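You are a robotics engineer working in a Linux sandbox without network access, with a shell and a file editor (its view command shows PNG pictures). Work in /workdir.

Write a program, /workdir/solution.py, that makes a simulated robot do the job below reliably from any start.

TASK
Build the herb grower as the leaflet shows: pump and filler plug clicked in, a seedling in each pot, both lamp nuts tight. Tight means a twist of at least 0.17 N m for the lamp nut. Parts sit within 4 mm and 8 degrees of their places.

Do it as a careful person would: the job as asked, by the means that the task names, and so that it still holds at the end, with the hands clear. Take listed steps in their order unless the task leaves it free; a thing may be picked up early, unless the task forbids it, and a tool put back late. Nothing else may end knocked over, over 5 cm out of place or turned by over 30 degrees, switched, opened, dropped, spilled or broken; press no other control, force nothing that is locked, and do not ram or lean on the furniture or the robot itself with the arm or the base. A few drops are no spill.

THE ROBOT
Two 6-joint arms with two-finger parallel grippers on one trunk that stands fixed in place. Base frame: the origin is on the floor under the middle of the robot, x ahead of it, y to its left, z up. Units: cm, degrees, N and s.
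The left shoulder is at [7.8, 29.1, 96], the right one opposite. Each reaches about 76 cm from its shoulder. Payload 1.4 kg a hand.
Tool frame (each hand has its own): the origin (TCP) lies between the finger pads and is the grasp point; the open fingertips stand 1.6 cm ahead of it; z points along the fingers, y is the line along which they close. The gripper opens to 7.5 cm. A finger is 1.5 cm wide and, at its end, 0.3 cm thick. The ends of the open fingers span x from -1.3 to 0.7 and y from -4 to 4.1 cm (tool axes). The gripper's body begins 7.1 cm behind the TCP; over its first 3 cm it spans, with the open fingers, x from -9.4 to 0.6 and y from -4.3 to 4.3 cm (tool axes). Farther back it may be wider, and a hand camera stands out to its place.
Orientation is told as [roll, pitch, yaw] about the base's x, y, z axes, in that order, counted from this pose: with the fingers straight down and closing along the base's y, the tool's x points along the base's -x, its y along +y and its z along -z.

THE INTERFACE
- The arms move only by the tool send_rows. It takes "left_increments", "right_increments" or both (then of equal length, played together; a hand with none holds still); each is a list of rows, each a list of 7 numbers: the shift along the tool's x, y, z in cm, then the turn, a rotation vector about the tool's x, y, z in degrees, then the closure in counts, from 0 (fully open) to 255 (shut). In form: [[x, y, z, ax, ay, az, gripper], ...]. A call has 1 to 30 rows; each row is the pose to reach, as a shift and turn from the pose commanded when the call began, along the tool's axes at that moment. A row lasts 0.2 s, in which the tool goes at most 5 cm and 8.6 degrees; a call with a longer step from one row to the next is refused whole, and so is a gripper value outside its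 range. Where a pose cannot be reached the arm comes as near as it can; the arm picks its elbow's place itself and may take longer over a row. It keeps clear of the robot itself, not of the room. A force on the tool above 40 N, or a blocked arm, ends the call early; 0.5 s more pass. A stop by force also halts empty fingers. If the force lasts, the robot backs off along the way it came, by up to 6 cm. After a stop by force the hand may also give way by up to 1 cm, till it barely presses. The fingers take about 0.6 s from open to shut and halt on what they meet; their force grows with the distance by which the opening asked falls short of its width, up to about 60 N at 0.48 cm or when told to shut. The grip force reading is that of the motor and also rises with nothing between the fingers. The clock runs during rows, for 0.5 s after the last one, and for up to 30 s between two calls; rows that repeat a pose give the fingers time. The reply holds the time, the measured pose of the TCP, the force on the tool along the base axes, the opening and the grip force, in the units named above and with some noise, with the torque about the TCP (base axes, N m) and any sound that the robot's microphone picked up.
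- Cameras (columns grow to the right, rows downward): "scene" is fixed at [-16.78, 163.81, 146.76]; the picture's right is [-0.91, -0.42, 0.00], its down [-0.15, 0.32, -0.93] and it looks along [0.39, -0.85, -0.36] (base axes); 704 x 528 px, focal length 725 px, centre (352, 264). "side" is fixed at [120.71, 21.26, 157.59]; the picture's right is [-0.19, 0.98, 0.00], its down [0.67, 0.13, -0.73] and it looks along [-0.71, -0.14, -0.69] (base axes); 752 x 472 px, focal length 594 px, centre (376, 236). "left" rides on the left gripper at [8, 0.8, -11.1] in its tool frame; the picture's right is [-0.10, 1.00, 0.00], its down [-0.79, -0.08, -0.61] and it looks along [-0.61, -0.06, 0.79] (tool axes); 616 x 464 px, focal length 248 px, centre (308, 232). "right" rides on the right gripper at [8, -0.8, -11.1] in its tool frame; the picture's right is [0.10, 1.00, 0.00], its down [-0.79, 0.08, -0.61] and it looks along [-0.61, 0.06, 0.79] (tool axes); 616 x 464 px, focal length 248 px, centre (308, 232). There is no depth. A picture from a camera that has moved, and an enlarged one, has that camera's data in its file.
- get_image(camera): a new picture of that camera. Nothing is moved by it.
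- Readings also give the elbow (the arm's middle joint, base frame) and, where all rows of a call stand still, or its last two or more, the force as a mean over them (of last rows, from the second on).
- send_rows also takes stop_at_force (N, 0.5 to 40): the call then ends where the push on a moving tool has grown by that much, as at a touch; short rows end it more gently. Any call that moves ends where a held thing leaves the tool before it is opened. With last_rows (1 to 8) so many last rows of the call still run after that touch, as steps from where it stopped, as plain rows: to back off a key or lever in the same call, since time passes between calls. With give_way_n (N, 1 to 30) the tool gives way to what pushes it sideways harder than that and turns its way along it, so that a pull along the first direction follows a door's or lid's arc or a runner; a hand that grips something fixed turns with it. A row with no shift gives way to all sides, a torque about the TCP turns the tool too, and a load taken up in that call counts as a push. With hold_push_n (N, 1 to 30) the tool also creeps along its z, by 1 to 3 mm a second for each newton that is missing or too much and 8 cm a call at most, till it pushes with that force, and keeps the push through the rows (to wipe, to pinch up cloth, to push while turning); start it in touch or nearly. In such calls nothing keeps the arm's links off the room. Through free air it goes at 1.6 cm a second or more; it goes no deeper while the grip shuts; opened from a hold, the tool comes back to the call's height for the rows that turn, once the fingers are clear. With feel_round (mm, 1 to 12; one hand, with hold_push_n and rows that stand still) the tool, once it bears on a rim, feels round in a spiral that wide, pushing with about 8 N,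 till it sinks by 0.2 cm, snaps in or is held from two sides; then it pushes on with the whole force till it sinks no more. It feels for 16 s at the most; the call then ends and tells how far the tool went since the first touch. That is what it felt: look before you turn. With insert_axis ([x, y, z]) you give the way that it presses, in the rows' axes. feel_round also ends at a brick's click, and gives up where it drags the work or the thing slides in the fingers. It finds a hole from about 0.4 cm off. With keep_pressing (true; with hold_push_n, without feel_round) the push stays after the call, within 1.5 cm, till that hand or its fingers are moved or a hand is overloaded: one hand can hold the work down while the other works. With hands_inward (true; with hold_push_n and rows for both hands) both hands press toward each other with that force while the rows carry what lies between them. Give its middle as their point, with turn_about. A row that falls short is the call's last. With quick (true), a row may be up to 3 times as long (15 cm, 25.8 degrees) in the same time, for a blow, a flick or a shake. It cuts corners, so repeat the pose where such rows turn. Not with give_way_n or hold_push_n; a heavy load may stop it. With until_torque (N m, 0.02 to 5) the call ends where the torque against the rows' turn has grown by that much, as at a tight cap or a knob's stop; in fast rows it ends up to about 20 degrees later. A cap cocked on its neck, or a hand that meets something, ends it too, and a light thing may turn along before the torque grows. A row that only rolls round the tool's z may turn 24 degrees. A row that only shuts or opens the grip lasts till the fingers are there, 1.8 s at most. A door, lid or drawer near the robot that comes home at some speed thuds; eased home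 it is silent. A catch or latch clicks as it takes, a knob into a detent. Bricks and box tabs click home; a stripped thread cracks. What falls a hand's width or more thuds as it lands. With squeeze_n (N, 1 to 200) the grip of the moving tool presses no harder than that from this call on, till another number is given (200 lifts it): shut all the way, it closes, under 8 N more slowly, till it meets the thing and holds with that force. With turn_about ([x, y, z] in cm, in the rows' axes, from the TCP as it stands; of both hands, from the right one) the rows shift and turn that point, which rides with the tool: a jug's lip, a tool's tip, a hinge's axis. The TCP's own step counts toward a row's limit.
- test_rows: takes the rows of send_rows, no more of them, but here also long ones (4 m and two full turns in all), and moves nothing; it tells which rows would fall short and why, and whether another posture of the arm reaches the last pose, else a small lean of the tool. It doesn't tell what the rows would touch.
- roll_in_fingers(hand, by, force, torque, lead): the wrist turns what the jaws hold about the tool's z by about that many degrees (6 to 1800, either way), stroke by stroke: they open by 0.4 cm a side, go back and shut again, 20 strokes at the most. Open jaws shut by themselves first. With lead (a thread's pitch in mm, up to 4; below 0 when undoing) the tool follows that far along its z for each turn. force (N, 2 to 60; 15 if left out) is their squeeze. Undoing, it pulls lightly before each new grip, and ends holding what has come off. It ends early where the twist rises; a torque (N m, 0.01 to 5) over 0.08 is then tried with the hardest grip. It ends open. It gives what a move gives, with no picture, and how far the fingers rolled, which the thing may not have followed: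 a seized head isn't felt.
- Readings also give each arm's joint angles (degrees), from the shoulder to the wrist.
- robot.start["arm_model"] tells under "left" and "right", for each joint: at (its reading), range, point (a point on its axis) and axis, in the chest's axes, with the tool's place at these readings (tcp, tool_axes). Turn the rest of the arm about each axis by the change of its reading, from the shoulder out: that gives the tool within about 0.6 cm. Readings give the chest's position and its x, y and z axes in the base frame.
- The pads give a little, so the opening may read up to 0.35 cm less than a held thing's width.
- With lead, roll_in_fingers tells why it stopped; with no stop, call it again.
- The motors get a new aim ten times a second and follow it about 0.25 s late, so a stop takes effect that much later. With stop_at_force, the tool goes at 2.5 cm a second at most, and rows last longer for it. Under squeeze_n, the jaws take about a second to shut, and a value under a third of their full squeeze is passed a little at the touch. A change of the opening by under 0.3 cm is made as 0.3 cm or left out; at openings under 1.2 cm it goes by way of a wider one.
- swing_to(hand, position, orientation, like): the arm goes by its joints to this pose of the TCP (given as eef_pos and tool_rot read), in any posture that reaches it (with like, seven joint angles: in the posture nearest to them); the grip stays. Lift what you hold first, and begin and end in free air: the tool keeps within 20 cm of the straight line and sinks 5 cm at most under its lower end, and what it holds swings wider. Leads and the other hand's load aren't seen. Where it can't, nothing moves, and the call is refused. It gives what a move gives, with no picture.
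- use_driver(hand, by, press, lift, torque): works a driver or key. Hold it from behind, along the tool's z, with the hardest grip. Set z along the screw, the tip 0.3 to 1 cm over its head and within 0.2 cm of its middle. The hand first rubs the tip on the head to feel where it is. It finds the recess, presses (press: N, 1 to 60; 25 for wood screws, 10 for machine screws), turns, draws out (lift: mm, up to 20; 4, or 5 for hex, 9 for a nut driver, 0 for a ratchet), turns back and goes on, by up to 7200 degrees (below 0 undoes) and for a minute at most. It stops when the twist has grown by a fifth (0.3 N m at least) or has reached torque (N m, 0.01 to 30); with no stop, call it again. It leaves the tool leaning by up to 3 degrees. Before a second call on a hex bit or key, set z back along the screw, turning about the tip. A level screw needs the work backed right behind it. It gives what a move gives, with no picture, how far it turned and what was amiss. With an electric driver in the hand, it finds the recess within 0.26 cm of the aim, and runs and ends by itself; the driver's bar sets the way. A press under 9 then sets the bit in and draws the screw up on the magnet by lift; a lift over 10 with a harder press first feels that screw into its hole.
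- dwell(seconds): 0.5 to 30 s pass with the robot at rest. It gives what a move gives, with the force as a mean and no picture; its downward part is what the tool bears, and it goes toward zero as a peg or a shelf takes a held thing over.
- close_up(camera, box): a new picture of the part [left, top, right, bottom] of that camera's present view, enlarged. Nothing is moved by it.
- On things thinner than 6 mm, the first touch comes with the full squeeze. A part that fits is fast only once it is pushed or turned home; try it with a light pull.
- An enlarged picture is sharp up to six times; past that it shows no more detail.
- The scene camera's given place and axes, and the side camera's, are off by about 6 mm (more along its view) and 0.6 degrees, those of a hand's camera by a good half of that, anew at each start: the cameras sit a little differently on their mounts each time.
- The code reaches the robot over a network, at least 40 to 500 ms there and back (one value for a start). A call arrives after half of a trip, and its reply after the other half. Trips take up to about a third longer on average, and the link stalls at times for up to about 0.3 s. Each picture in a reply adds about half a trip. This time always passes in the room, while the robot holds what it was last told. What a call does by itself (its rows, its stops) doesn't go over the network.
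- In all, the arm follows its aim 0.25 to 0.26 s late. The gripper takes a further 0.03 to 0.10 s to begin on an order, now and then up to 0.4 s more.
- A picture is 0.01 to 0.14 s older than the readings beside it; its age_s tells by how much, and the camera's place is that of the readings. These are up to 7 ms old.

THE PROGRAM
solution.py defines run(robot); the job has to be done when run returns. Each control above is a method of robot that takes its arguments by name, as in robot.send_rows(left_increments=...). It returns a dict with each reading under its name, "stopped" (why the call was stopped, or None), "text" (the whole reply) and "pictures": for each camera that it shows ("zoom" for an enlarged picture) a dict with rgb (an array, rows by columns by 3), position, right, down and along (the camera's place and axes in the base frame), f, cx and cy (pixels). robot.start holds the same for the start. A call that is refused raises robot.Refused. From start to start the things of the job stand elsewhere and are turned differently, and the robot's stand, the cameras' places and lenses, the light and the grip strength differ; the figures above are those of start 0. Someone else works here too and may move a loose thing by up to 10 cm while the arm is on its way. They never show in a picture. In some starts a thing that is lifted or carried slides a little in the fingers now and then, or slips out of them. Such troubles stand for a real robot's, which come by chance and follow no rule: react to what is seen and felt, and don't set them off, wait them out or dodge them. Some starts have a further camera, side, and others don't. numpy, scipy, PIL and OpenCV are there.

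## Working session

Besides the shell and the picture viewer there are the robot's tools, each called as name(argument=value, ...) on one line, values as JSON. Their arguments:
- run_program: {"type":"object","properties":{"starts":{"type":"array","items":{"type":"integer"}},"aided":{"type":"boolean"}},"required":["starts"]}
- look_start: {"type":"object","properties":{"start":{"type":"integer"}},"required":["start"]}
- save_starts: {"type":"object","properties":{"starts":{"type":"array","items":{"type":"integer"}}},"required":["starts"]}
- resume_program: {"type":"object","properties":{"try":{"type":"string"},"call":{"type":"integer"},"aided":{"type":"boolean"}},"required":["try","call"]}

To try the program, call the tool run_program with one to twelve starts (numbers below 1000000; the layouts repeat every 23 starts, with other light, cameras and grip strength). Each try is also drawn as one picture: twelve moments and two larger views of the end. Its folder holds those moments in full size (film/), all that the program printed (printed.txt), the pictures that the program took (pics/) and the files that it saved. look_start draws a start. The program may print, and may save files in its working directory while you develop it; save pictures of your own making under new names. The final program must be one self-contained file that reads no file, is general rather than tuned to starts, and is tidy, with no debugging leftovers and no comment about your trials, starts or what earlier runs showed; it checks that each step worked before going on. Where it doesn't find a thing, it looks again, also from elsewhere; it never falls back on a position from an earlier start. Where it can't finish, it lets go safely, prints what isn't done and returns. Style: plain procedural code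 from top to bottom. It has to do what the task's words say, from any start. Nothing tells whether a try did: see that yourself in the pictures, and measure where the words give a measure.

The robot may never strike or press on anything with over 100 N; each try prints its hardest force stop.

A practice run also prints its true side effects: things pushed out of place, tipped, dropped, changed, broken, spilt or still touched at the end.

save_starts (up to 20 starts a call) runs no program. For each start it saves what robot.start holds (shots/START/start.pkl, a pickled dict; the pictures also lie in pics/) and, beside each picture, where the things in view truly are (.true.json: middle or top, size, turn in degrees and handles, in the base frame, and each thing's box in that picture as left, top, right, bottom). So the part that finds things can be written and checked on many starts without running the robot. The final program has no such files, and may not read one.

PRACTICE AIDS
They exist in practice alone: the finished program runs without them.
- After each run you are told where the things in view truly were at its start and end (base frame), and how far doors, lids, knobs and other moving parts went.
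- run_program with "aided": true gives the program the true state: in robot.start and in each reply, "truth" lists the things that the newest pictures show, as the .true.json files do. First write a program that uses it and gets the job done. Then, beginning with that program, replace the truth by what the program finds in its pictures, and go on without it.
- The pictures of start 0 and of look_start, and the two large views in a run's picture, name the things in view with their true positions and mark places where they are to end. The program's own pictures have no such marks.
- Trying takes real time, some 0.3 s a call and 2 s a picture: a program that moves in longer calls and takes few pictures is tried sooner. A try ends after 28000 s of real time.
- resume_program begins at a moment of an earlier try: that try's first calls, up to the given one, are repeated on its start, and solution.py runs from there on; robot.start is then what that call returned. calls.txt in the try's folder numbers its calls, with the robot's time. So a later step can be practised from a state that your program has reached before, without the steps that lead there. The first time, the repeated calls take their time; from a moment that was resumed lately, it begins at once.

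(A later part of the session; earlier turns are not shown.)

View /workdir/runs/038_start3/film.png

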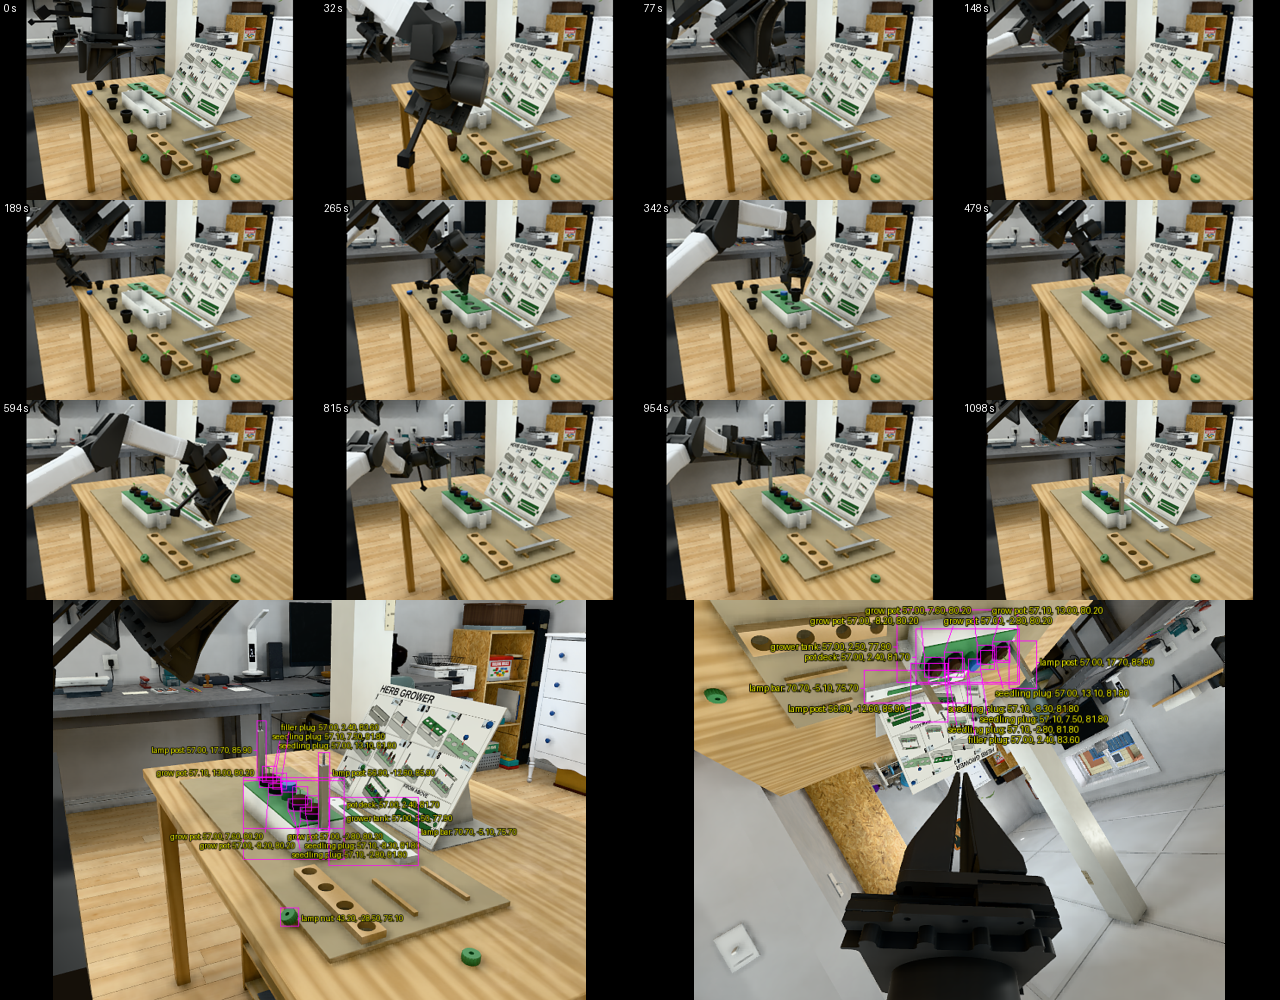

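```bash
cd /workdir && wc -l src/*.py && cat dev/build.sh && cat src/arms.py src/plan.py
```

```text
   172 src/arms.py
   130 src/calib.py
   187 src/find.py
   123 src/fit.py
   125 src/geo.py
   135 src/ground.py
    44 src/hand.py
   148 src/job.py
   140 src/kin.py
    32 src/parts.py
   315 src/plan.py
   248 src/seat.py
    81 src/see.py
   346 src/skills.py
    19 src/survey.py
  2245 total
#!/bin/bash
# usage: build.sh [dev file replacing job's run]
cd /workdir; : > tmp/sol.py
for f in kin geo hand parts arms see fit calib survey ground find plan skills seat job; do [ -f src/$f.py ] && cat src/$f.py >> tmp/sol.py; done
if [ "$1" = final ]; then grep -v '# DEV$' tmp/sol.py > solution.py; else cat tmp/sol.py "$@" dev/wrap.py > solution.py; fi
python -m py_compile solution.py; wc -l solution.py


# ---------------------------------------------------------------- where an arm truly is

JOB = {}
ARMS = {}

# An arm's faults: joint zeros, sag per N m, backlash, the slack of joint 5, the trim and the camera's seat.
# The trim is a shift and turn of the whole arm, made by the joints, that takes out most of what the zeros do to the tool.
ZEROS, SAG, LASH, SLACK, TRIM, SEAT = (slice(a, b) for a, b in ((0, 6), (6, 12), (12, 18), (18, 19), (19, 25), (25, 31)))
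USUAL_FAULTS = np.r_[[0] * 6, 0, 0.044, 0.04, 0.34, 0.33, 0.3, -0.1, [-0.045] * 5, 0.15, 0.08, 0, -0.18, 0, -0.72, [0] * 7]
FAULT_DOUBT = np.r_[1, 0.7, 0.7, [3.5] * 3, [0.008] * 3, [0.08] * 3, [0.03] * 6, 0.05, [0.12] * 3, [0.15] * 3, [0.3] * 6]
TRIM_PER_ZERO = np.array([[0, 0, 0.46, 0.41, 0, 0], [0, 0, 0, 0, -0.142, 0.079], [0, 0, 0.18, -0.081, 0, 0],
                          [0, 0, 0, 0, 0, 0], [0, -0.88, -0.33, 0, 0, 0], [-1, 0, 0, 0, -0.246, 0]])
MOST_TRIM = 8.6


class Trouble(Exception):
    """A step that didn't go as it should."""


def begin(robot):
    JOB.clear()
    JOB.update(robot=robot, scene=[dict(kind="trunk", shape=TRUNK, T=pose())], lenses={}, lost={}, clicked=False, attempt=0)
    for camera, picture in robot.start["pictures"].items():
        JOB["lenses"][camera] = dict(lens_of(picture), T=camera_read(picture), gain=np.ones(3, np.float32))
    for hand in HANDS:
        read = pose_read(hand, robot.start)
        ARMS[hand] = dict(command=read, aim=read, lead=np.zeros(6), way=np.zeros(6), counts=0, load=None, faults=USUAL_FAULTS.copy(),
                          mount=inv(read) @ camera_read(robot.start["pictures"][hand]))
    note(robot.start)


def lens_of(picture):
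    return dict(f=picture["f"], centre=np.array([picture["cx"], picture["cy"]]) - 0.5, size=np.array(picture["rgb"].shape[1::-1]))


def camera_read(picture):
    axes = np.array([picture["right"], picture["down"], picture["along"]]).T
    return pose(picture["position"], Rotation.from_matrix(axes).as_matrix())


def joint_errors(hand, q, way):
    """How far the joints are from their readings, and how that changes with each of the arm's faults."""
    T, places, axes = chain(hand, q)
    centres = np.array([places[1], (places[1] + places[2]) / 2, (places[2] + places[3]) / 2,
                        places[4] + 5 * axes[4], places[4], apply(T, [-4.2, 0, -9])])
    borne = np.triu(np.tile([0, 1.5, 1.0, 0.45, 0.4, 0.7], (6, 1))) * 0.0981
    levers = borne @ centres - borne.sum(1)[:, None] * places
    torques = axes[:, 1] * levers[:, 0] - axes[:, 0] * levers[:, 1]
    trimming = np.linalg.inv(np.c_[np.radians(np.cross(axes, ARM_BASE[hand] - places)), axes].T)
    trim = trimming @ ARMS[hand]["faults"][TRIM]
    worst = np.abs(trim).argmax()
    effects = np.c_[np.eye(6), np.diag(torques), np.diag(way), np.eye(6)[4] * np.tanh(torques / 0.1),
                    trimming * MOST_TRIM / max(MOST_TRIM, abs(trim[worst])), np.zeros((6, 6))]
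    errors = effects @ ARMS[hand]["faults"]
    if abs(trim[worst]) > MOST_TRIM:
        effects[:, TRIM] -= np.outer(trim / trim[worst], effects[worst, TRIM])
    return errors, effects


def readings_for(hand, true, way=np.zeros(6)):
    q = true
    for _ in range(4):
        q = np.maximum(true - joint_errors(hand, q, way)[0], JOINT_LOW - 1)
    return q


def seat_of(hand):
    seat = ARMS[hand]["faults"][SEAT]
    return pose(seat[:3], turn(seat[3:]))


def note(reply):
    """Take a reply's readings, and work out where the arms and their loads truly are."""
    JOB["reply"] = reply
    JOB["clicked"] |= any(line.startswith("heard") and ("snap" in line or "click" in line) for line in reply["text"].split("\n"))
    for hand, arm in ARMS.items():
        q = joints_read(hand, reply)
        true = q + joint_errors(hand, q, arm["way"])[0]
        arm.update(q=q, true=true, read=pose_read(hand, reply), width=reply[hand + "_grip_width"],
                   force=np.array(reply.get(hand + "_mean force", reply[hand + "_ft_force"])),
                   moment=np.array(reply[hand + "_moment"]))
        arm["mend"] = chain(hand, true)[0] @ inv(chain(hand, q)[0])
        arm["T"] = arm["mend"] @ arm["read"]
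        if arm["load"]:
            arm["load"]["T"] = arm["T"] @ arm["grasp"]


def ask(control, **arguments):
    reply = getattr(JOB["robot"], control)(**arguments)
    note(reply)
    return reply


def reach(hand, T, margin=3.0):
    """True joint angles for a true tool pose, or None where they or their readings would be out of range."""
    q = joints_for(hand, T)
    least = leeway(q).min()
    if margin < least < margin + MOST_TRIM:
        least = leeway(q - joint_errors(hand, q, np.zeros(6))[0]).min()
    return q if least > margin else None


def robot_bodies(hand):
    return arm_bodies(hand, ARMS[hand]["true"], ARMS[hand]["width"])


# ---------------------------------------------------------------- moving an arm

def counts_for(width):
    return int(np.clip(round((7.5 - width) * 34.3), 0, 255))


def commands_for(hand, path):
    """The poses to command for a path of true joint angles."""
    arm = ARMS[hand]
    commands = []
    for before, q in zip([arm["true"]] + path, path):
        arm["way"] = np.clip(arm["way"] + (q - before) / 0.4, -1, 1)
        commands.append(chain(hand, readings_for(hand, q, arm["way"]))[0])
    arm["aim"] = chain(hand, path[-1])[0]
    return commands


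def in_steps(start, poses, length=4.8, degrees=8.4):
    """The poses, with more between them wherever a step would be longer than allowed."""
    steps = []
    for A, B in zip([start] + poses, poses):
        count = max(1, math.ceil(max(np.divide(gap(A, B), (length, degrees)))))
        steps += [between(A, B, (i + 1) / count) for i in range(count)]
    return steps


def send(commands, **options):
    """Play commanded poses for one hand or both."""
    most = 25 if options.get("quick") else 8.4
    commands = {hand: in_steps(ARMS[hand]["command"], poses, 4.8, most) for hand, poses in commands.items()}
    count = max(map(len, commands.values()))
    for first in range(0, count, 30):
        rows = {}
        for hand, poses in commands.items():
            arm = ARMS[hand]
            batch = [poses[min(i, len(poses) - 1)] for i in range(first, min(first + 30, count))]
            steps = [inv(arm["command"]) @ T for T in batch]
            rows[hand + "_increments"] = [[*D[:3, 3].tolist(), *turn_of(D).tolist(), arm["counts"]] for D in steps]
            arm["command"] = batch[-1]
        stopped = ask("send_rows", **rows, **options)["stopped"]
        if stopped:
            for hand in commands:
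                anchor(hand)
            raise Trouble(stopped)


def anchor(hand):
    """Command an arm to stand where it is, so that its commanded pose is known again."""
    arm, reply = ARMS[hand], JOB["reply"]
    arm.update(command=arm["read"], aim=arm["T"], lead=np.zeros(6))
    with contextlib.suppress(JOB["robot"].Refused):
        ask("swing_to", hand=hand, position=reply[hand + "_eef_pos"], orientation=reply[hand + "_tool_rot"],
            like=reply[hand + "_joint angles"])


def follow(hand, path, **options):
    send({hand: commands_for(hand, path)}, **options)


def by_joints(hand, a, b, length=3.5, degrees=7.0):
    """A path that turns all joints evenly from one set of angles to another."""
    poses = [chain(hand, a + (b - a) * s)[0] for s in np.linspace(0, 1, 5)]
    count = max(1, math.ceil(4 * np.max([np.divide(gap(A, B), (length, degrees)) for A, B in zip(poses, poses[1:])])))
    return [a + (b - a) * (i + 1) / count for i in range(count)]


# ---------------------------------------------------------------- keeping clear of things

CHANCE = np.random.default_rng(0)


def world_of(bodies, other_arm):
    return dict(bodies=bodies, skin=np.vstack([apply(body["T"], body["shape"]["skin"]) for body in bodies]), other=other_arm)


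def world_for(hand, *but):
    """What an arm has to keep clear of: the scene and the other arm, less its own load and some bodies."""
    bodies = [body for body in JOB["scene"] if all(body is not other for other in (ARMS[hand]["load"], *but))]
    return world_of(bodies, robot_bodies(other_of(hand)))


def other_of(hand):
    return HANDS[hand == "left"]


def carried_by(hand):
    return ARMS[hand]["load"] and (ARMS[hand]["load"], ARMS[hand]["grasp"])


def room_of(movers, world, most=2.5):
    """The least distance from some bodies to a world, told up to `most`."""
    points = np.vstack([apply(body["T"], body["shape"]["skin"]) for body in movers])
    near = world["skin"][np.all((world["skin"] > points.min(0) - most) & (world["skin"] < points.max(0) + most), axis=1)]
    least = clearances(points, world["bodies"], most).min()
    return min(least, clearances(near, movers, most).min()) if len(near) and least > 0 else least


def room_at(hand, q, width, world, carried=None, most=2.5):
    """How clear of a world an arm is, with a body and its place in the tool's frame if it carries one.

    The fingers, whose shape and place are known best, may come 0.4 cm nearer than the rest."""
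    arm = arm_bodies(hand, q, width)
    load = [dict(carried[0], T=arm[0]["T"] @ carried[1])] if carried else []
    least = most
    for movers, grace in ((arm[:1] + load, 0), (arm[1:3], 0.4), (arm[5:], -0.5), (arm[4:5], -0.5)):
        least = min(least, room_of(movers, world, least - grace) + grace)
        if least < 0.4:
            return least
    points = np.vstack([apply(body["T"], body["shape"]["skin"][::3]) for body in arm + load])
    return clearances(points, world["other"], least + 5).min() - 5


def raised(q, by):
    return np.clip(q + [0, -by, 0, 0.7 * by, 0, 0], np.minimum(q, JOINT_LOW + 8), np.maximum(q, JOINT_HIGH - 8))


def route(hand, goal):
    """A clear path of joint angles from where an arm is to a goal, or None. Branches are grown from both ends till they meet."""
    arm, world = ARMS[hand], world_for(hand)
    ends = [arm["true"], goal]
    places = [chain(hand, q)[0][:3, 3] for q in ends]
    rooms = [room_at(hand, q, arm["width"], world, carried_by(hand)) for q in ends]

    def clear(q):
        place = chain(hand, q)[0][:3, 3]
        needed = min(2.0, *(min(room, 0.7 * room) - 0.1 + 0.15 * math.dist(place, end) for room, end in zip(rooms, places)))
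        return room_at(hand, q, arm["width"], world, carried_by(hand)) > needed

    def free(a, b):
        return all(map(clear, CHANCE.permutation(by_joints(hand, a, b, 1.5, 5))))
    trees = [[[end]] for end in ends]
    for count in range(1, 700):
        tree, other = trees[count % 2], trees[1 - count % 2]
        if count < 8:
            branch = [tree[0][0], raised(tree[0][0], (0, 6, 14, 26)[count // 2])]
        else:
            stem, spread = tree[CHANCE.integers(len(tree), size=2).max()], CHANCE.uniform(2, 14)
            q = raised(stem[-1], spread) + CHANCE.normal(0, spread, 6) * [0.6, 0.6, 1, 1, 1.5, 2]
            branch = stem + [np.clip(q, np.minimum(stem[-1], JOINT_LOW + 12), np.maximum(stem[-1], JOINT_HIGH - 12))]
        if free(*branch[-2:]):
            tree.append(branch)
            for rest in sorted(other, key=lambda rest: np.linalg.norm(rest[-1] - branch[-1]))[:4]:
                if free(branch[-1], rest[-1]):
                    return shortened(hand, (branch + rest[::-1])[::1 - 2 * (count % 2)], free)
    return None


def shortened(hand, stops, free):
    """The path through some joint angles, leaving out those that it can freely do without."""
    path = []
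    while len(stops) > 1:
        skip = next(i for i in range(len(stops) - 1, 0, -1) if i == 1 or free(stops[0], stops[i]))
        path, stops = path + by_joints(hand, stops[0], stops[skip]) + [stops[skip]], stops[skip:]
    return path


def path_through(hand, poses):
    path = [reach(hand, T, 0.5) for T in poses]
    if any(q is None for q in path):
        raise Trouble("a pose is out of the %s arm's reach" % hand)
    return path


def strain(q):
    """A cost for joints that are near the ends of their ranges, endless beyond them."""
    spare = leeway(q)
    return np.where(spare.min(-1) > 3, (ramp(spare, np.array([10, 10, 30, 15, 15, 15]), 0) ** 2).sum(-1) * 4, np.inf)


def viewpoints(hand, point, distance, toward):
    """Joint angles from which a hand's camera has a free view of a point, from as near a direction as may be."""
    arm, world = ARMS[hand], world_for(hand)
    turns = np.array([tool_turn(*angles) for angles in
                      itertools.product(range(-180, 180, 15), range(-40, 61, 10), (-30, -15, 0, 15, 30))])
    poses = np.tile(np.eye(4), (len(turns), 1, 1))
    sight = turns @ unit([-0.3, 0, 1])
    poses[:, :3, :3], poses[:, :3, 3] = turns, point - distance * sight - turns @ arm["mount"][:3, 3]
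    q = joints_for(hand, poses)
    cost = strain(q) + 8 * sight @ unit(toward) + np.abs(np.nan_to_num(q) - arm["true"]).max(1) / 150
    for i in np.argsort(cost)[:min(150, np.isfinite(cost).sum())]:
        free = cast(point - distance * sight[i], sight[i:i + 1], world["bodies"] + world["other"])[0][0] > distance - 3.5
        if free and reach(hand, poses[i]) is not None and room_at(hand, q[i], arm["width"], world, carried_by(hand)) > 2:
            yield q[i]


def go(hand, goal):
    path = route(hand, goal)
    if path is None:
        dump_route(hand, goal)  # DEV
        raise Trouble("no clear way for the %s arm" % hand)
    travel(hand, path)


def travel(hand, path):
    """Follow a path through free air, after which the tool has to stand near its command."""
    arm = ARMS[hand]
    arm["lead"] = np.zeros(6)
    follow(hand, path)
    if max(np.divide(gap(arm["command"], arm["read"]), (0.7, 2))) > 1:
        say('resync', gap(arm["command"], arm["read"]))  # DEV
        anchor(hand)


def park(hand):
    """Take an arm up and to its own side."""
    if abs(ARMS[hand]["true"] - parked(hand)).max() > 5:
        go(hand, parked(hand))


def parked(hand):
    return ARMS[hand].get("post", np.array([35 * SIDE[hand], -15, 100, 60, 0, 0]))


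def face_tank(hand):
    """Choose the wrist angles with which a parked arm watches the tank."""
    def cost(q):
        C = chain(hand, q)[0] @ ARMS[hand]["mount"]
        return angle(C[:3, :3] @ [0, -0.5, 1], middle_of(*of_kind("tank")) + 8 * UP - C[:3, 3]) + 0.3 * abs(q[4]) + 0.1 * abs(q[3] - 60)
    wrists = itertools.product(range(0, 81, 8), range(-64, 65, 8), range(-100, 101, 10))
    ARMS[hand]["post"] = min((np.r_[parked(hand)[:3], wrist] for wrist in wrists), key=cost)


def nearer_hand(point):
    return HANDS[int(point[1] < 0)]


def aim(hand, point, distance, toward=UP):
    """Bring a hand's camera to where it sees a point. Tells whether that could be done."""
    for q in itertools.islice(viewpoints(hand, point, distance, toward), 3):
        path = route(hand, q)
        if path:
            travel(hand, path)
            return True
    return False


# ---------------------------------------------------------------- choosing grasps and the way to a seat

# For each part: its width where it is gripped, the squeeze, the turn about its axis that changes nothing, the depth to
# which it goes into its seat, and the grips: place along its length, height of the fingertips on it and a cost.
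WIDTHS = dict(pump=2.78, deck=2.98, plug=2.9, pot=4.58, seedling=2.98, post=1.38, bar=3.8, nut=2.36)
SQUEEZES = dict(pump=200, deck=200, plug=200, pot=10, seedling=5, post=200, bar=200, nut=200)
SYMMETRY = dict(pump=15, deck=180, plug=15, pot=15, seedling=15, post=90, bar=180, nut=15)
DEPTHS = dict(pump=0.6, deck=0.7, plug=0.6, pot=3.2, seedling=4.0, post=3.15, bar=2.2, nut=0.9)
GRIPS = dict(pump=((0, 1.15, 0),), deck=((0, 1.3, 0),), plug=((0, 0.8, 0),), pot=((0, 3.1, 0),), seedling=((0, 3.6, 0),),
             post=((0, 12.5, 0), (0, 10, 0), (0, 7, 1), (0, 3.5, 2)), nut=((0, 0.2, 0),),
             bar=tuple((x, 0.2, x * x / 12) for x in (0, -3, 3, -6, 6, -9, 9, -13, 13)))
FALLS = dict(pot=0.4, seedling=1.1)
PAD = 0.9
TIP = np.array([(-0.7, 0, 0.65), (0.4, 0, 0.65), (0.7, 0, -0.1), (-1.25, 0, -0.1)])


def grasps_of(kind):
    """Tool poses in a part's frame that hold it, and their costs."""
    headings = range(0, 180, 15) if kind == "deck" else (0,)
    tilts = range(-60, 61, 5) if kind in ("deck", "bar") else range(-135, 136, 5)
    grasps, costs = [], []
    for (x, tips, cost), heading, tilt in itertools.product(GRIPS[kind], headings, tilts):
        R = tool_turn(heading, tilt)
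        if kind == "post":
            x = np.sign(tilt) * (0.42 - (np.sign(tilt) * TIP @ R[0]).max())
        grasps.append(pose([x, 0, tips - (TIP @ R[2]).min()], R) @ pose([0, 0, -PAD]))
        costs.append(cost)
    return np.array(grasps), np.array(costs)


def spins_of(kind):
    return np.array([pose(R=turn([0, 0, a])) for a in range(0, 360, SYMMETRY[kind])])


def awkwardness(hand, tools):
    """A cost for tool poses that are strained, tilted or far off; endless where out of reach or in the table."""
    lowest = np.min([tools[..., 2, :] @ np.r_[corner, 1] for corner in PALM_CORNERS], axis=0)
    far = ramp(np.linalg.norm(tools[..., :2, 3] - ARM_BASE[hand][:2], axis=-1), 45, 80)
    return np.where(lowest > JOB["table"] + 0.5, strain(joints_for(hand, tools)) + 5 * far + 3 * (1 + tools[..., 2, 2]), np.inf)


def over(hand, T, rise):
    """The tool pose from which to come down on a pose: straight above it, or drawn in where that is out of reach."""
    inward = unit((ARM_BASE[hand] - T[:3, 3]) * [1, 1, 0])
    poses = (shifted(T, rise * (UP + slant * inward)) for slant in (0, 0.15, 0.3))
    return next((above for above in poses if reach(hand, above) is not None), None)


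def hover(hand, T, rise):
    """Bring a hand over a pose, by a clear way."""
    above = over(hand, T, rise)
    if above is None:
        raise Trouble("a pose is out of the %s arm's reach" % hand)
    go(hand, joints_for(hand, above))


def crowding(hand, T, rise, width, world):
    """A cost for how near the hand comes to things on its way down to a pose; endless where it can't get there."""
    above = over(hand, T, rise)
    rooms = []
    for share in (0, 1, 0.15, 0.35, 0.55, 0.78):
        q = None if above is None else reach(hand, between(T, above, share), 2)
        rooms.append(0 if q is None else room_at(hand, q, width, world, most=1.3 + (share == 1)))
        if rooms[-1] < 0.5 + 0.3 * (share == 1):
            return np.inf
    return 6 * (1.3 - min(rooms[1:])) + 2 * (1.3 - rooms[0]) + 3 * (2.3 - rooms[1])


def free_rests(body, count=200):
    """Poses in which a part could be put down for a while, on the mat or the table, well clear of edges and all else."""
    kind, mat = body["kind"], of_kind("mat")[0]
    rests = []
    tilts = [tilt for tilt in RESTS[kind] if tilt not in (45, 180)]
    for _ in range(60 * count):
        place = apply(mat["T"], CHANCE.uniform(-1, 1, 3) * [58, 22, 0] + JOB["table"] * UP)
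        floor = "mat" if clearances(place[None], [mat])[0] < 0 else "table"
        T = resting(kind, *place[:2], JOB[floor], CHANCE.choice(tilts + tilts[-1:]), CHANCE.uniform(0, 360))["T"]
        points = apply(T, body["shape"]["skin"])
        rim = cv2.convexHull(np.float32([apply(one["T"], one["shape"]["points"])[:, :2] for one in of_kind(floor)]))
        if all(cv2.pointPolygonTest(rim, point[:2], True) > (1 if floor == "mat" else 4) for point in points[::3]) and \
                clearances(points, [one for one in JOB["scene"] if one is not body and one["kind"] not in ("table", floor)], 1.6).min() > 1.5:
            rests.append(T)
            if len(rests) == count:
                break
    return rests


def plan_moves(body, seat, rests, start=None):
    """The cheapest way to get a part to its seat, by way of any of the rests, as (hand, tool pose, next rest) for the
    first move, with the cost of them all. The next rest is None if it goes straight there. Gives None if there is no way."""
    kind = body["kind"]
    grasps, costs = grasps_of(kind)
    stations = np.array([body["T"] if start is None else start, shifted(seat, FALLS.get(kind, 0) * UP)] + rests)
    tools = stations[:, None, None] @ spins_of(kind) @ grasps[:, None]
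    table = np.stack([awkwardness(hand, tools) for hand in HANDS], 1) + costs[:, None]
    if kind == "nut" and seat[2, 3] > JOB["table"] + 10:
        table[1, :, grasps[:, 2, :3] @ tool_turn(0, 45)[2] < 0.99] = np.inf
    tools = np.broadcast_to(tools[:, None], (*table.shape, 4, 4))
    checked, feared, worlds = np.zeros(table.shape, bool), 0, {}
    for count in range(3000):
        if count % 20 == 0:
            feared += 0.5
            table[~checked] += 0.5
            best = table.min(3).reshape(len(stations), -1)
        totals, trail = np.r_[0, np.full(len(stations) - 1, np.inf)], []
        for _ in range(4):
            holding = totals[:, None] + best
            arriving = holding.min(0) + best + 12
            totals = arriving.min(1)
            trail.append((totals[1], holding.argmin(0), arriving.argmin(1)))
        moves = int(np.argmin([total for total, _, _ in trail]))
        if np.isinf(trail[moves][0]):
            return None
        used, station = [], 1
        for _, sources, holds in trail[moves::-1]:
            used += [(station, holds[station]), (sources[holds[station]], holds[station])]
            station = used[-1][0]
        entries = [(n, *divmod(hold, len(grasps))) for n, hold in used]
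        entries = [(*entry, table[entry].argmin()) for entry in entries]
        doubtful = sorted(entry for entry in entries if not checked[entry])
        if not doubtful:
            if start is None and rests: print('   plan',kind,round(trail[moves][0],1),checked.sum(),*['\n      %s %s %s tilt %d th %d c%.1f %s'%(HANDS[e[1]][0],e[0],stations[e[0]][:3,3],angle(stations[e[0]][:3,2],UP),np.degrees(np.arctan2(-grasps[e[2]][2,0],-grasps[e[2]][2,2])),table[e],joints_for(HANDS[e[1]],tools[e]).round()) for e in entries[::-1]])  # DEV
            return HANDS[entries[-1][1]], tools[entries[-1]], stations[entries[-2][0]] if moves else None, trail[moves][0]
        n, h, k, _ = entry = doubtful[0]
        if (n, h) not in worlds:
            worlds[n, h] = world_with(HANDS[h], body, stations[n])
        table[entry] += crowding(HANDS[h], tools[entry], rise_of(kind, n == 1), opening_for(kind, n == 1), worlds[n, h]) - feared
        checked[entry], best[n, h * len(grasps) + k] = True, table[n, h, k].min()
    return None


def rise_of(kind, seated):
    return (6.5 if kind == "pump" else DEPTHS[kind] + 2) if seated else 5


def opening_for(kind, seated):
    return WIDTHS[kind] + (0.8 if seated else 1.5)


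def world_with(hand, body, T):
    """The world as it would be with a part elsewhere and the other arm parked."""
    bodies = [dict(other, T=T) if other is body else other for other in JOB["scene"]]
    return world_of(bodies, arm_bodies(other_of(hand), parked(other_of(hand)), 7.5))
```

```bash
cd /workdir && cat src/skills.py
```

```text
# ---------------------------------------------------------------- fine moves

# The joints' stiffness in N m a radian, and the angles by which their friction can hold them off their aim.
STIFFNESS = np.array([80.0, 80.0, 80.0, 10.0, 10.0, 10.0])
STICKING = np.array([0.3, 0.3, 0.5, 0.7, 0.7, 0.6])


def led(hand, T):
    """The pose to aim at: as far beyond the one wanted as the joints' friction has been found to need."""
    lead = ARMS[hand]["lead"]
    return pose(T[:3, 3] + lead[:3], turn(lead[3:]) @ T[:3, :3])


def miss_of(hand, T):
    return np.r_[T[:3, 3] - ARMS[hand]["T"][:3, 3], turn_of(T @ inv(ARMS[hand]["T"]))]


def glide(hand, T, step=1.0):
    follow(hand, path_through(hand, in_steps(ARMS[hand]["aim"], [led(hand, T)], step, 6)))
    return miss_of(hand, T)


def home_in(hand, T, within, tries=4):
    for _ in range(tries):
        miss = glide(hand, T)
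        say('   home', miss, ARMS[hand]["force"])  # DEV
        if np.all(np.abs(miss) < within * np.array([1, 1, 1.5, 8, 8, 8])):
            return
        ARMS[hand]["lead"] += 0.7 * np.clip(miss, -0.5, 0.5)


def lift(hand, rise):
    """Raise a hand, as far as it can go of the way asked."""
    ARMS[hand]["lead"] = np.zeros(6)
    for share in (1, 0.7, 0.4):
        above = over(hand, ARMS[hand]["T"], share * rise)
        if above is not None:
            glide(hand, above)
            return


def set_fingers(hand, width, squeeze=200):
    arm = ARMS[hand]
    arm["counts"] = counts_for(width)
    for _ in range(4):
        before = arm["width"]
        with contextlib.suppress(Trouble):
            send({hand: [arm["command"]]}, squeeze_n=squeeze)
        say('   fingers', arm["width"], JOB["reply"][hand + "_grip_force"], arm["force"])  # DEV
        if min(abs(arm["width"] - before), abs(arm["width"] - width)) < 0.12:
            return


def shut_on(hand, kind):
    """Shut the fingers on a part. On a seedling they are told to go hardly beyond its width, so that they can't crush it."""
    set_fingers(hand, WIDTHS[kind] - (0.22 if kind == "seedling" else 1), SQUEEZES[kind])


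def grips(hand, kind):
    return -0.6 < ARMS[hand]["width"] - WIDTHS[kind] < 0.35 and JOB["reply"][hand + "_grip_force"] > 0.6


def bearing(hand, q, point, force):
    """How far the joints have to be asked beyond where they are, to push with a force at a point."""
    _, places, axes = chain(hand, q)
    return np.degrees(np.cross(axes, point - places) @ force / 100 / STIFFNESS)


def press(hand, T, point, force):
    """Bear straight down on a point from a tool pose, then ease off."""
    q, = path_through(hand, [T])
    beyond = bearing(hand, q, point, -force * UP)
    follow(hand, [q + share * beyond for share in (0.3, 0.53, 0.77, 1, 1, 1, 0.5, 0.5 / force)])
    say(' pressed', force, miss_of(hand, T), ARMS[hand]["force"], JOB["clicked"])  # DEV


# ---------------------------------------------------------------- close looks

def look(cameras, points, margin):
    """Enlarged views of some points and what is round them, from those of the cameras that have any in their picture."""
    return [take(camera, np.vstack([points + margin * nudge for nudge in ALL_NUDGES[:, :3]])) for camera in cameras
            for view in [camera_now(camera)] if in_picture(view, *project(view, points), 10).any()]


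def corners_of(body):
    return apply(body["T"], body["shape"]["skin"])


def grower():
    """The tank and all that has been built onto it. Each has its seat, which is its pose in the tank's frame."""
    return [body for body in JOB["scene"] if "seat" in body]


def whole_grower():
    """The grower as a group to be fitted, with each part put back on its seat."""
    T = of_kind("tank")[0]["T"]
    for body in grower():
        body["T"] = T @ body["seat"]
    return grower(), (0.15, 0.15, 0.03, 0.02, 0.02, 0.6), T


def refit(views, groups, reaches=(0.5, 0.25, 0.12), steady=False):
    """Fit bodies anew, but let none that is round spin about its axis."""
    round_ones = [(body, body["T"]) for group in groups for body in group[0] if SYMMETRY.get(body["kind"], 180) < 90]
    lines = fit(views, groups, JOB["scene"], reaches, steady)
    for body, before in round_ones:
        body["T"] = body["T"] @ pose(R=turn(-turn_of(inv(before) @ body["T"]) * UP))
    if not steady: shot(views, lines); say('  refit', *['%s n%d m%.2f w%.2f %s |' % (g[0][0]['kind'], g[0][0]['seen'], g[0][0]['match'], g[0][0]['weakest'], truly(g[0][0])) for g in groups])  # DEV


def sight(hand, body):
    """Look closely at a loose part and correct its pose. It is given up as lost if it isn't there."""
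    doubt = (0.4, 0.4, 0.03, 1, 1, 4) if body["square"] else (0.4, 0.4, 0.1, 5, 5, 5)
    refit(look([hand], corners_of(body), 1.5), [alone(body, *doubt)], (0.9, 0.5, 0.25, 0.12))
    if body["weakest"] < 0.45 * 0.85 ** JOB["attempt"]:
        lose(body)
        raise Trouble("the %s isn't where it was" % body["kind"])


def lose(body):
    forget(body)
    body.pop("seat", None)
    JOB["lost"][body["kind"]] = middle_of(body)


def follow_slip(hand, views):
    """See whether a load has slid or swung between the fingers since it was taken, and leave it where it fits best."""
    arm, body = ARMS[hand], ARMS[hand]["load"]
    pad = arm["T"] @ pose(PAD * UP)

    def tried(T, doubt, reaches):
        body["T"] = T
        refit(views, [([body], doubt, pad)], reaches, True)
        return body["match"] * body["seen"] / (body["seen"] + 15), body["T"]
    held = tried(arm["T"] @ arm["taken"], FIRM_HOLD, (0.4, 0.25, 0.12))[0]
    last = arm["T"] @ arm["grasp"]
    step = min(20, 90 / np.linalg.norm(corners_of(body) - pad[:3, 3], axis=1).max())
    best, T = 0, last
    for slide, swing in itertools.product((0, 0.9), sorted(step * np.arange(-4, 5), key=abs)):
        if max(best, held - 0.1) < 0.7 and abs(swing) < 45:
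            start = shifted(about(pad[:3, 3], swing * pad[:3, 1]) @ last, -slide * UP)
            best, T = max((best, T), tried(start, LOOSE_HOLD, (1.0, 0.6, 0.3, 0.12)), key=lambda result: result[0])
    say('  slip? held %.2f best %.2f' % (held, best), gap(T, arm["T"] @ arm["taken"]))  # DEV
    if best > held + 0.06:
        arm["taken"] = inv(arm["T"]) @ T
    body["T"] = arm["T"] @ arm["taken"]


def measure(hand, points, host=None):
    """Find how a load sits in the hand, and where the part of the grower stands that is to take it."""
    arm, body = ARMS[hand], ARMS[hand]["load"]
    if not grips(hand, body["kind"]):
        raise Trouble("the %s has left the fingers" % body["kind"])
    views = look(HANDS if host else [hand], points, 12 if body["kind"] == "deck" else 4)
    groups = [([body], FIRM_HOLD, arm["T"] @ pose(PAD * UP))]
    if host:
        refit(views, [whole_grower()], (1.0, 0.5, 0.25), True)
        groups.append(alone(host, 0.1, 0.1, 0.02, 0.01, 0.01, 0.3))
    follow_slip(hand, views)
    refit(views, groups, (0.35, 0.2, 0.12))
    arm["grasp"] = inv(arm["T"]) @ body["T"]


# ---------------------------------------------------------------- taking and putting

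# How far a load may be from where it is believed to be in the fingers, along and about the tool's axes.
FIRM_HOLD, LOOSE_HOLD = (0.12, 0.06, 0.12, 1, 2, 1), (0.6, 0.06, 0.6, 1.5, 12, 1.5)


def pick(hand, body, T):
    arm, kind = ARMS[hand], body["kind"]
    hold = inv(body["T"]) @ T
    park(other_of(hand))
    arm["counts"] = counts_for(opening_for(kind, False))
    hover(hand, T, 5)
    sight(hand, body)
    if max(np.divide(gap(T, body["T"] @ hold), (0.4, 4))) > 1 and \
            crowding(hand, body["T"] @ hold, 5, opening_for(kind, False), world_for(hand)) == np.inf:
        raise Trouble("the %s lies otherwise than it seemed to" % kind)
    T = body["T"] @ hold
    home_in(hand, pose(0.6 * T[:3, 3] + 0.4 * arm["T"][:3, 3], T[:3, :3]), 0.2)
    home_in(hand, T, 0.1, 3)
    shut_on(hand, kind)
    if not grips(hand, kind):
        set_fingers(hand, opening_for(kind, False))
        lose(body)
        raise Trouble("the fingers missed the %s" % kind)
    off = pose(-PAD * UP) @ inv(arm["T"]) @ T @ pose(PAD * UP)
    grasp = pose(PAD * UP + off[:3, 3] * [1, 0, 1], turn(turn_of(off) * [0, 1, 0])) @ pose(-PAD * UP) @ inv(hold)
    arm.update(load=body, grasp=grasp, taken=grasp)
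    lift(hand, 5)


def carry(hand, station, seated):
    """Bring a load over a place, turned as suits the arm best. Gives that turn."""
    arm, kind = ARMS[hand], ARMS[hand]["load"]["kind"]
    world, rise = world_with(hand, arm["load"], station), rise_of(kind, seated)
    tools = station @ spins_of(kind) @ inv(arm["grasp"])
    costs = [cost + (cost < np.inf and crowding(hand, shifted(T, 0.4 * UP), rise - 0.4, opening_for(kind, seated) - 0.3, world))
             for T, cost in zip(tools, awkwardness(hand, tools))]
    if min(costs) == np.inf:
        raise Trouble("the %s can't be put there as it is held" % kind)
    hover(hand, tools[np.argmin(costs)], rise)
    return spins_of(kind)[np.argmin(costs)]


def offer(hand, station, host=None):
    """Bring a load over a place, told in the frame of its host if it has one, and look at it there.

    Gives the place, turned as the load is."""
    arm = ARMS[hand]
    for _ in range(3):
        place = host["T"] @ station if host else station
        spin, before = carry(hand, place, bool(host)), arm["grasp"]
        measure(hand, np.vstack([corners_of(arm["load"]), place[:3, 3] + 3 * UP]), host)
        if max(np.divide(gap(inv(before), inv(arm["grasp"])), (0.4, 5))) < 1:
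            break
    return station @ spin


def let_go(hand, rise, seated):
    arm = ARMS[hand]
    kind, arm["load"] = arm["load"]["kind"], None
    set_fingers(hand, opening_for(kind, seated))
    if arm["width"] < opening_for(kind, seated) - 0.4:
        set_fingers(hand, max(arm["width"] - 0.1, WIDTHS[kind] + 0.05))
    lift(hand, rise)


def set_down(hand, rest):
    arm, body = ARMS[hand], ARMS[hand]["load"]
    rest = offer(hand, rest)
    T = rest @ inv(arm["grasp"])
    home_in(hand, shifted(T, 0.8 * UP), 0.15)
    glide(hand, shifted(T, -0.1 * UP), 0.4)
    let_go(hand, 5, False)
    body.update(T=rest, square=True)
    sight(hand, body)


def set_down_anywhere(hand):
    """Put a load down at the nearest free place that the hand can get to."""
    arm, body = ARMS[hand], ARMS[hand]["load"]
    kind = body["kind"]

    def cost(rest):
        return awkwardness(hand, rest @ spins_of(kind) @ inv(arm["grasp"])).min() + math.dist(rest[:3, 3], arm["T"][:3, 3]) / 8
    for rest in sorted(free_rests(body, 80), key=cost)[:20]:
        with contextlib.suppress(Trouble):
            if arm["load"] and grips(hand, kind):
                set_down(hand, rest)


def put_aside(body, away_from):
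    for rest in free_rests(body, 60):
        plan = clearances(rest[None, :3, 3], away_from + grower(), 10)[0] > 9 and rest[2, 2] > 0.9 and plan_moves(body, rest, [])
        if plan and plan[3] < 25:
            pick(plan[0], body, plan[1])
            set_down(plan[0], rest)
            return


def clear_site(tank):
    """Move aside each nut that would be hard to get at once the lamp stands."""
    lamp = [dict(kind="lamp", shape=SHAPES[kind], T=tank["T"] @ pose([x, 0, height]))
            for kind, _, places, height, _ in STEPS if kind in ("post", "bar") for x in places]
    for nut in of_kind("nut"):
        now = plan_moves(nut, nut["T"], [])
        JOB["scene"] += lamp
        then = plan_moves(nut, nut["T"], [])
        del JOB["scene"][-len(lamp):]
        say('site', middle_of(nut), now and now[3], then and then[3])  # DEV
        if now and (not then or then[3] > max(now[3] + 8, 30)):
            put_aside(nut, [dict(tank, T=shifted(tank["T"], 10 * unit(tank["T"][:3, 3] * [1, 1, 0])))])


def plan_draw(bar, seat):
    """How best to hook the shut fingers behind the bar and draw it nearer: the hand, its two poses and the bar's last one."""
    turns = np.array([pose(R=tool_turn(*angles)) for angles in itertools.product(range(-120, 121, 15), range(0, 51, 10), range(-50, 51, 10))])
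    others = world_of([body for body in JOB["scene"] if body["kind"] not in ("table", "mat", "bar", "nut")], [])
    T, plans = bar["T"], []
    far = np.sign(T[:2, 1] @ T[:2, 3])
    for x in (-14.5, 0, 14.5):
        for pull in range(2, 11):
            drawn = T @ (about(np.array([-0.6 * x, 0, 0]), -np.degrees(far * pull / (1.6 * x)) * UP) if x else pose([0, -far * pull, 0]))
            if room_of([dict(bar, T=drawn)], others) < 0.5:
                break
            plan = plan_moves(bar, seat, [], drawn)
            tools = np.array([pose(apply(T, [x, far * y, 0.55])) @ turns @ pose(-1.55 * UP) for y in (3.3, 2.7 - pull)])
            for hand in HANDS:
                cost = awkwardness(hand, tools).sum(0) + 20 * (turns[:, :3, 2] @ T[:3, 1]) ** 2
                plans += [((plan[3] if plan else 70) + cost[i] / 2 - 2 * pull, hand, tools[:, i], drawn) for i in np.argsort(cost)[:6]]
    for cost, hand, tools, drawn in sorted(plans, key=lambda plan: plan[0]):
        world = world_with(hand, bar, shifted(T, -2 * UP))
        if cost < np.inf and sum(crowding(hand, tool, 4, 0, world) for tool in tools) < np.inf:
            print('   draw', round(cost, 1), hand, tools[:, :3, 3].ravel(), tools[0, :3, 2], turn_of(drawn @ inv(T)), joints_for(hand, tools[0]).round())  # DEV
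            return hand, *tools, drawn
    raise Trouble("the bar can't be drawn nearer")


def draw_bar(bar, seat):
    hand, behind, near, drawn = plan_draw(bar, seat)
    swept = [dict(bar, T=between(bar["T"], drawn, share)) for share in (0.3, 0.7, 1)]
    for nut in of_kind("nut"):
        if clearances(middle_of(nut)[None], swept, 5)[0] < 4:
            put_aside(nut, swept)
    park(other_of(hand))
    ARMS[hand]["counts"] = 250
    hover(hand, behind, 4)
    before = bar["T"]
    sight(hand, bar)
    if max(np.divide(gap(before, bar["T"]), (0.5, 2))) > 1:
        return
    home_in(hand, shifted(behind, 1.4 * UP), 0.2, 1)
    home_in(hand, behind, 0.2, 2)
    glide(hand, shifted(near, np.clip(glide(hand, near, 0.7)[:3], -1.2, 1.2) * [1, 1, 0.5]))
    say('pulled', miss_of(hand, near), ARMS[hand]["force"])  # DEV
    glide(hand, between(near, behind, 0.2))
    lift(hand, 4)
    bar["T"] = drawn
    refit([take(hand)], [alone(bar, 1.5, 1.5, 0.03, 0.1, 0.1, 6)], (2.5, 1.5, 0.8, 0.4, 0.2))


def bring(kind, seat):
    """Get a loose part into a hand so that it can be put on a seat, by way of other places if need be. Gives the hand."""
    for _ in range(7):
        loose = sorted((body for body in of_kind(kind) if "seat" not in body), key=lambda body: math.dist(middle_of(body), seat[:3, 3]))
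        plans = [(*plan, body) for body in loose for plan in [plan_moves(body, seat, [])] if plan]
        for body in loose:
            if all(plan[3] > (100 if kind == "bar" else 32 if body is loose[0] else 50) for plan in plans):
                plans += [(*plan, body) for plan in [plan_moves(body, seat, free_rests(body))] if plan]
        if plans:
            hand, T, rest, cost, body = min(plans, key=lambda plan: plan[3])
            say('take', kind, hand, cost, middle_of(body), 'tilt %d' % angle(body["T"][:3, 2], UP), 'tool', T[:3, 2], 'rest', rest is not None and rest[:3, 3])  # DEV
            pick(hand, body, T)
            if rest is None:
                return hand
            set_down(hand, rest)
        elif kind == "bar" and loose[0]["square"]:
            draw_bar(loose[0], seat)
        elif loose:
            lose(loose[0])
            break
    raise Trouble("no way was found to get the %s to its seat" % kind)
```

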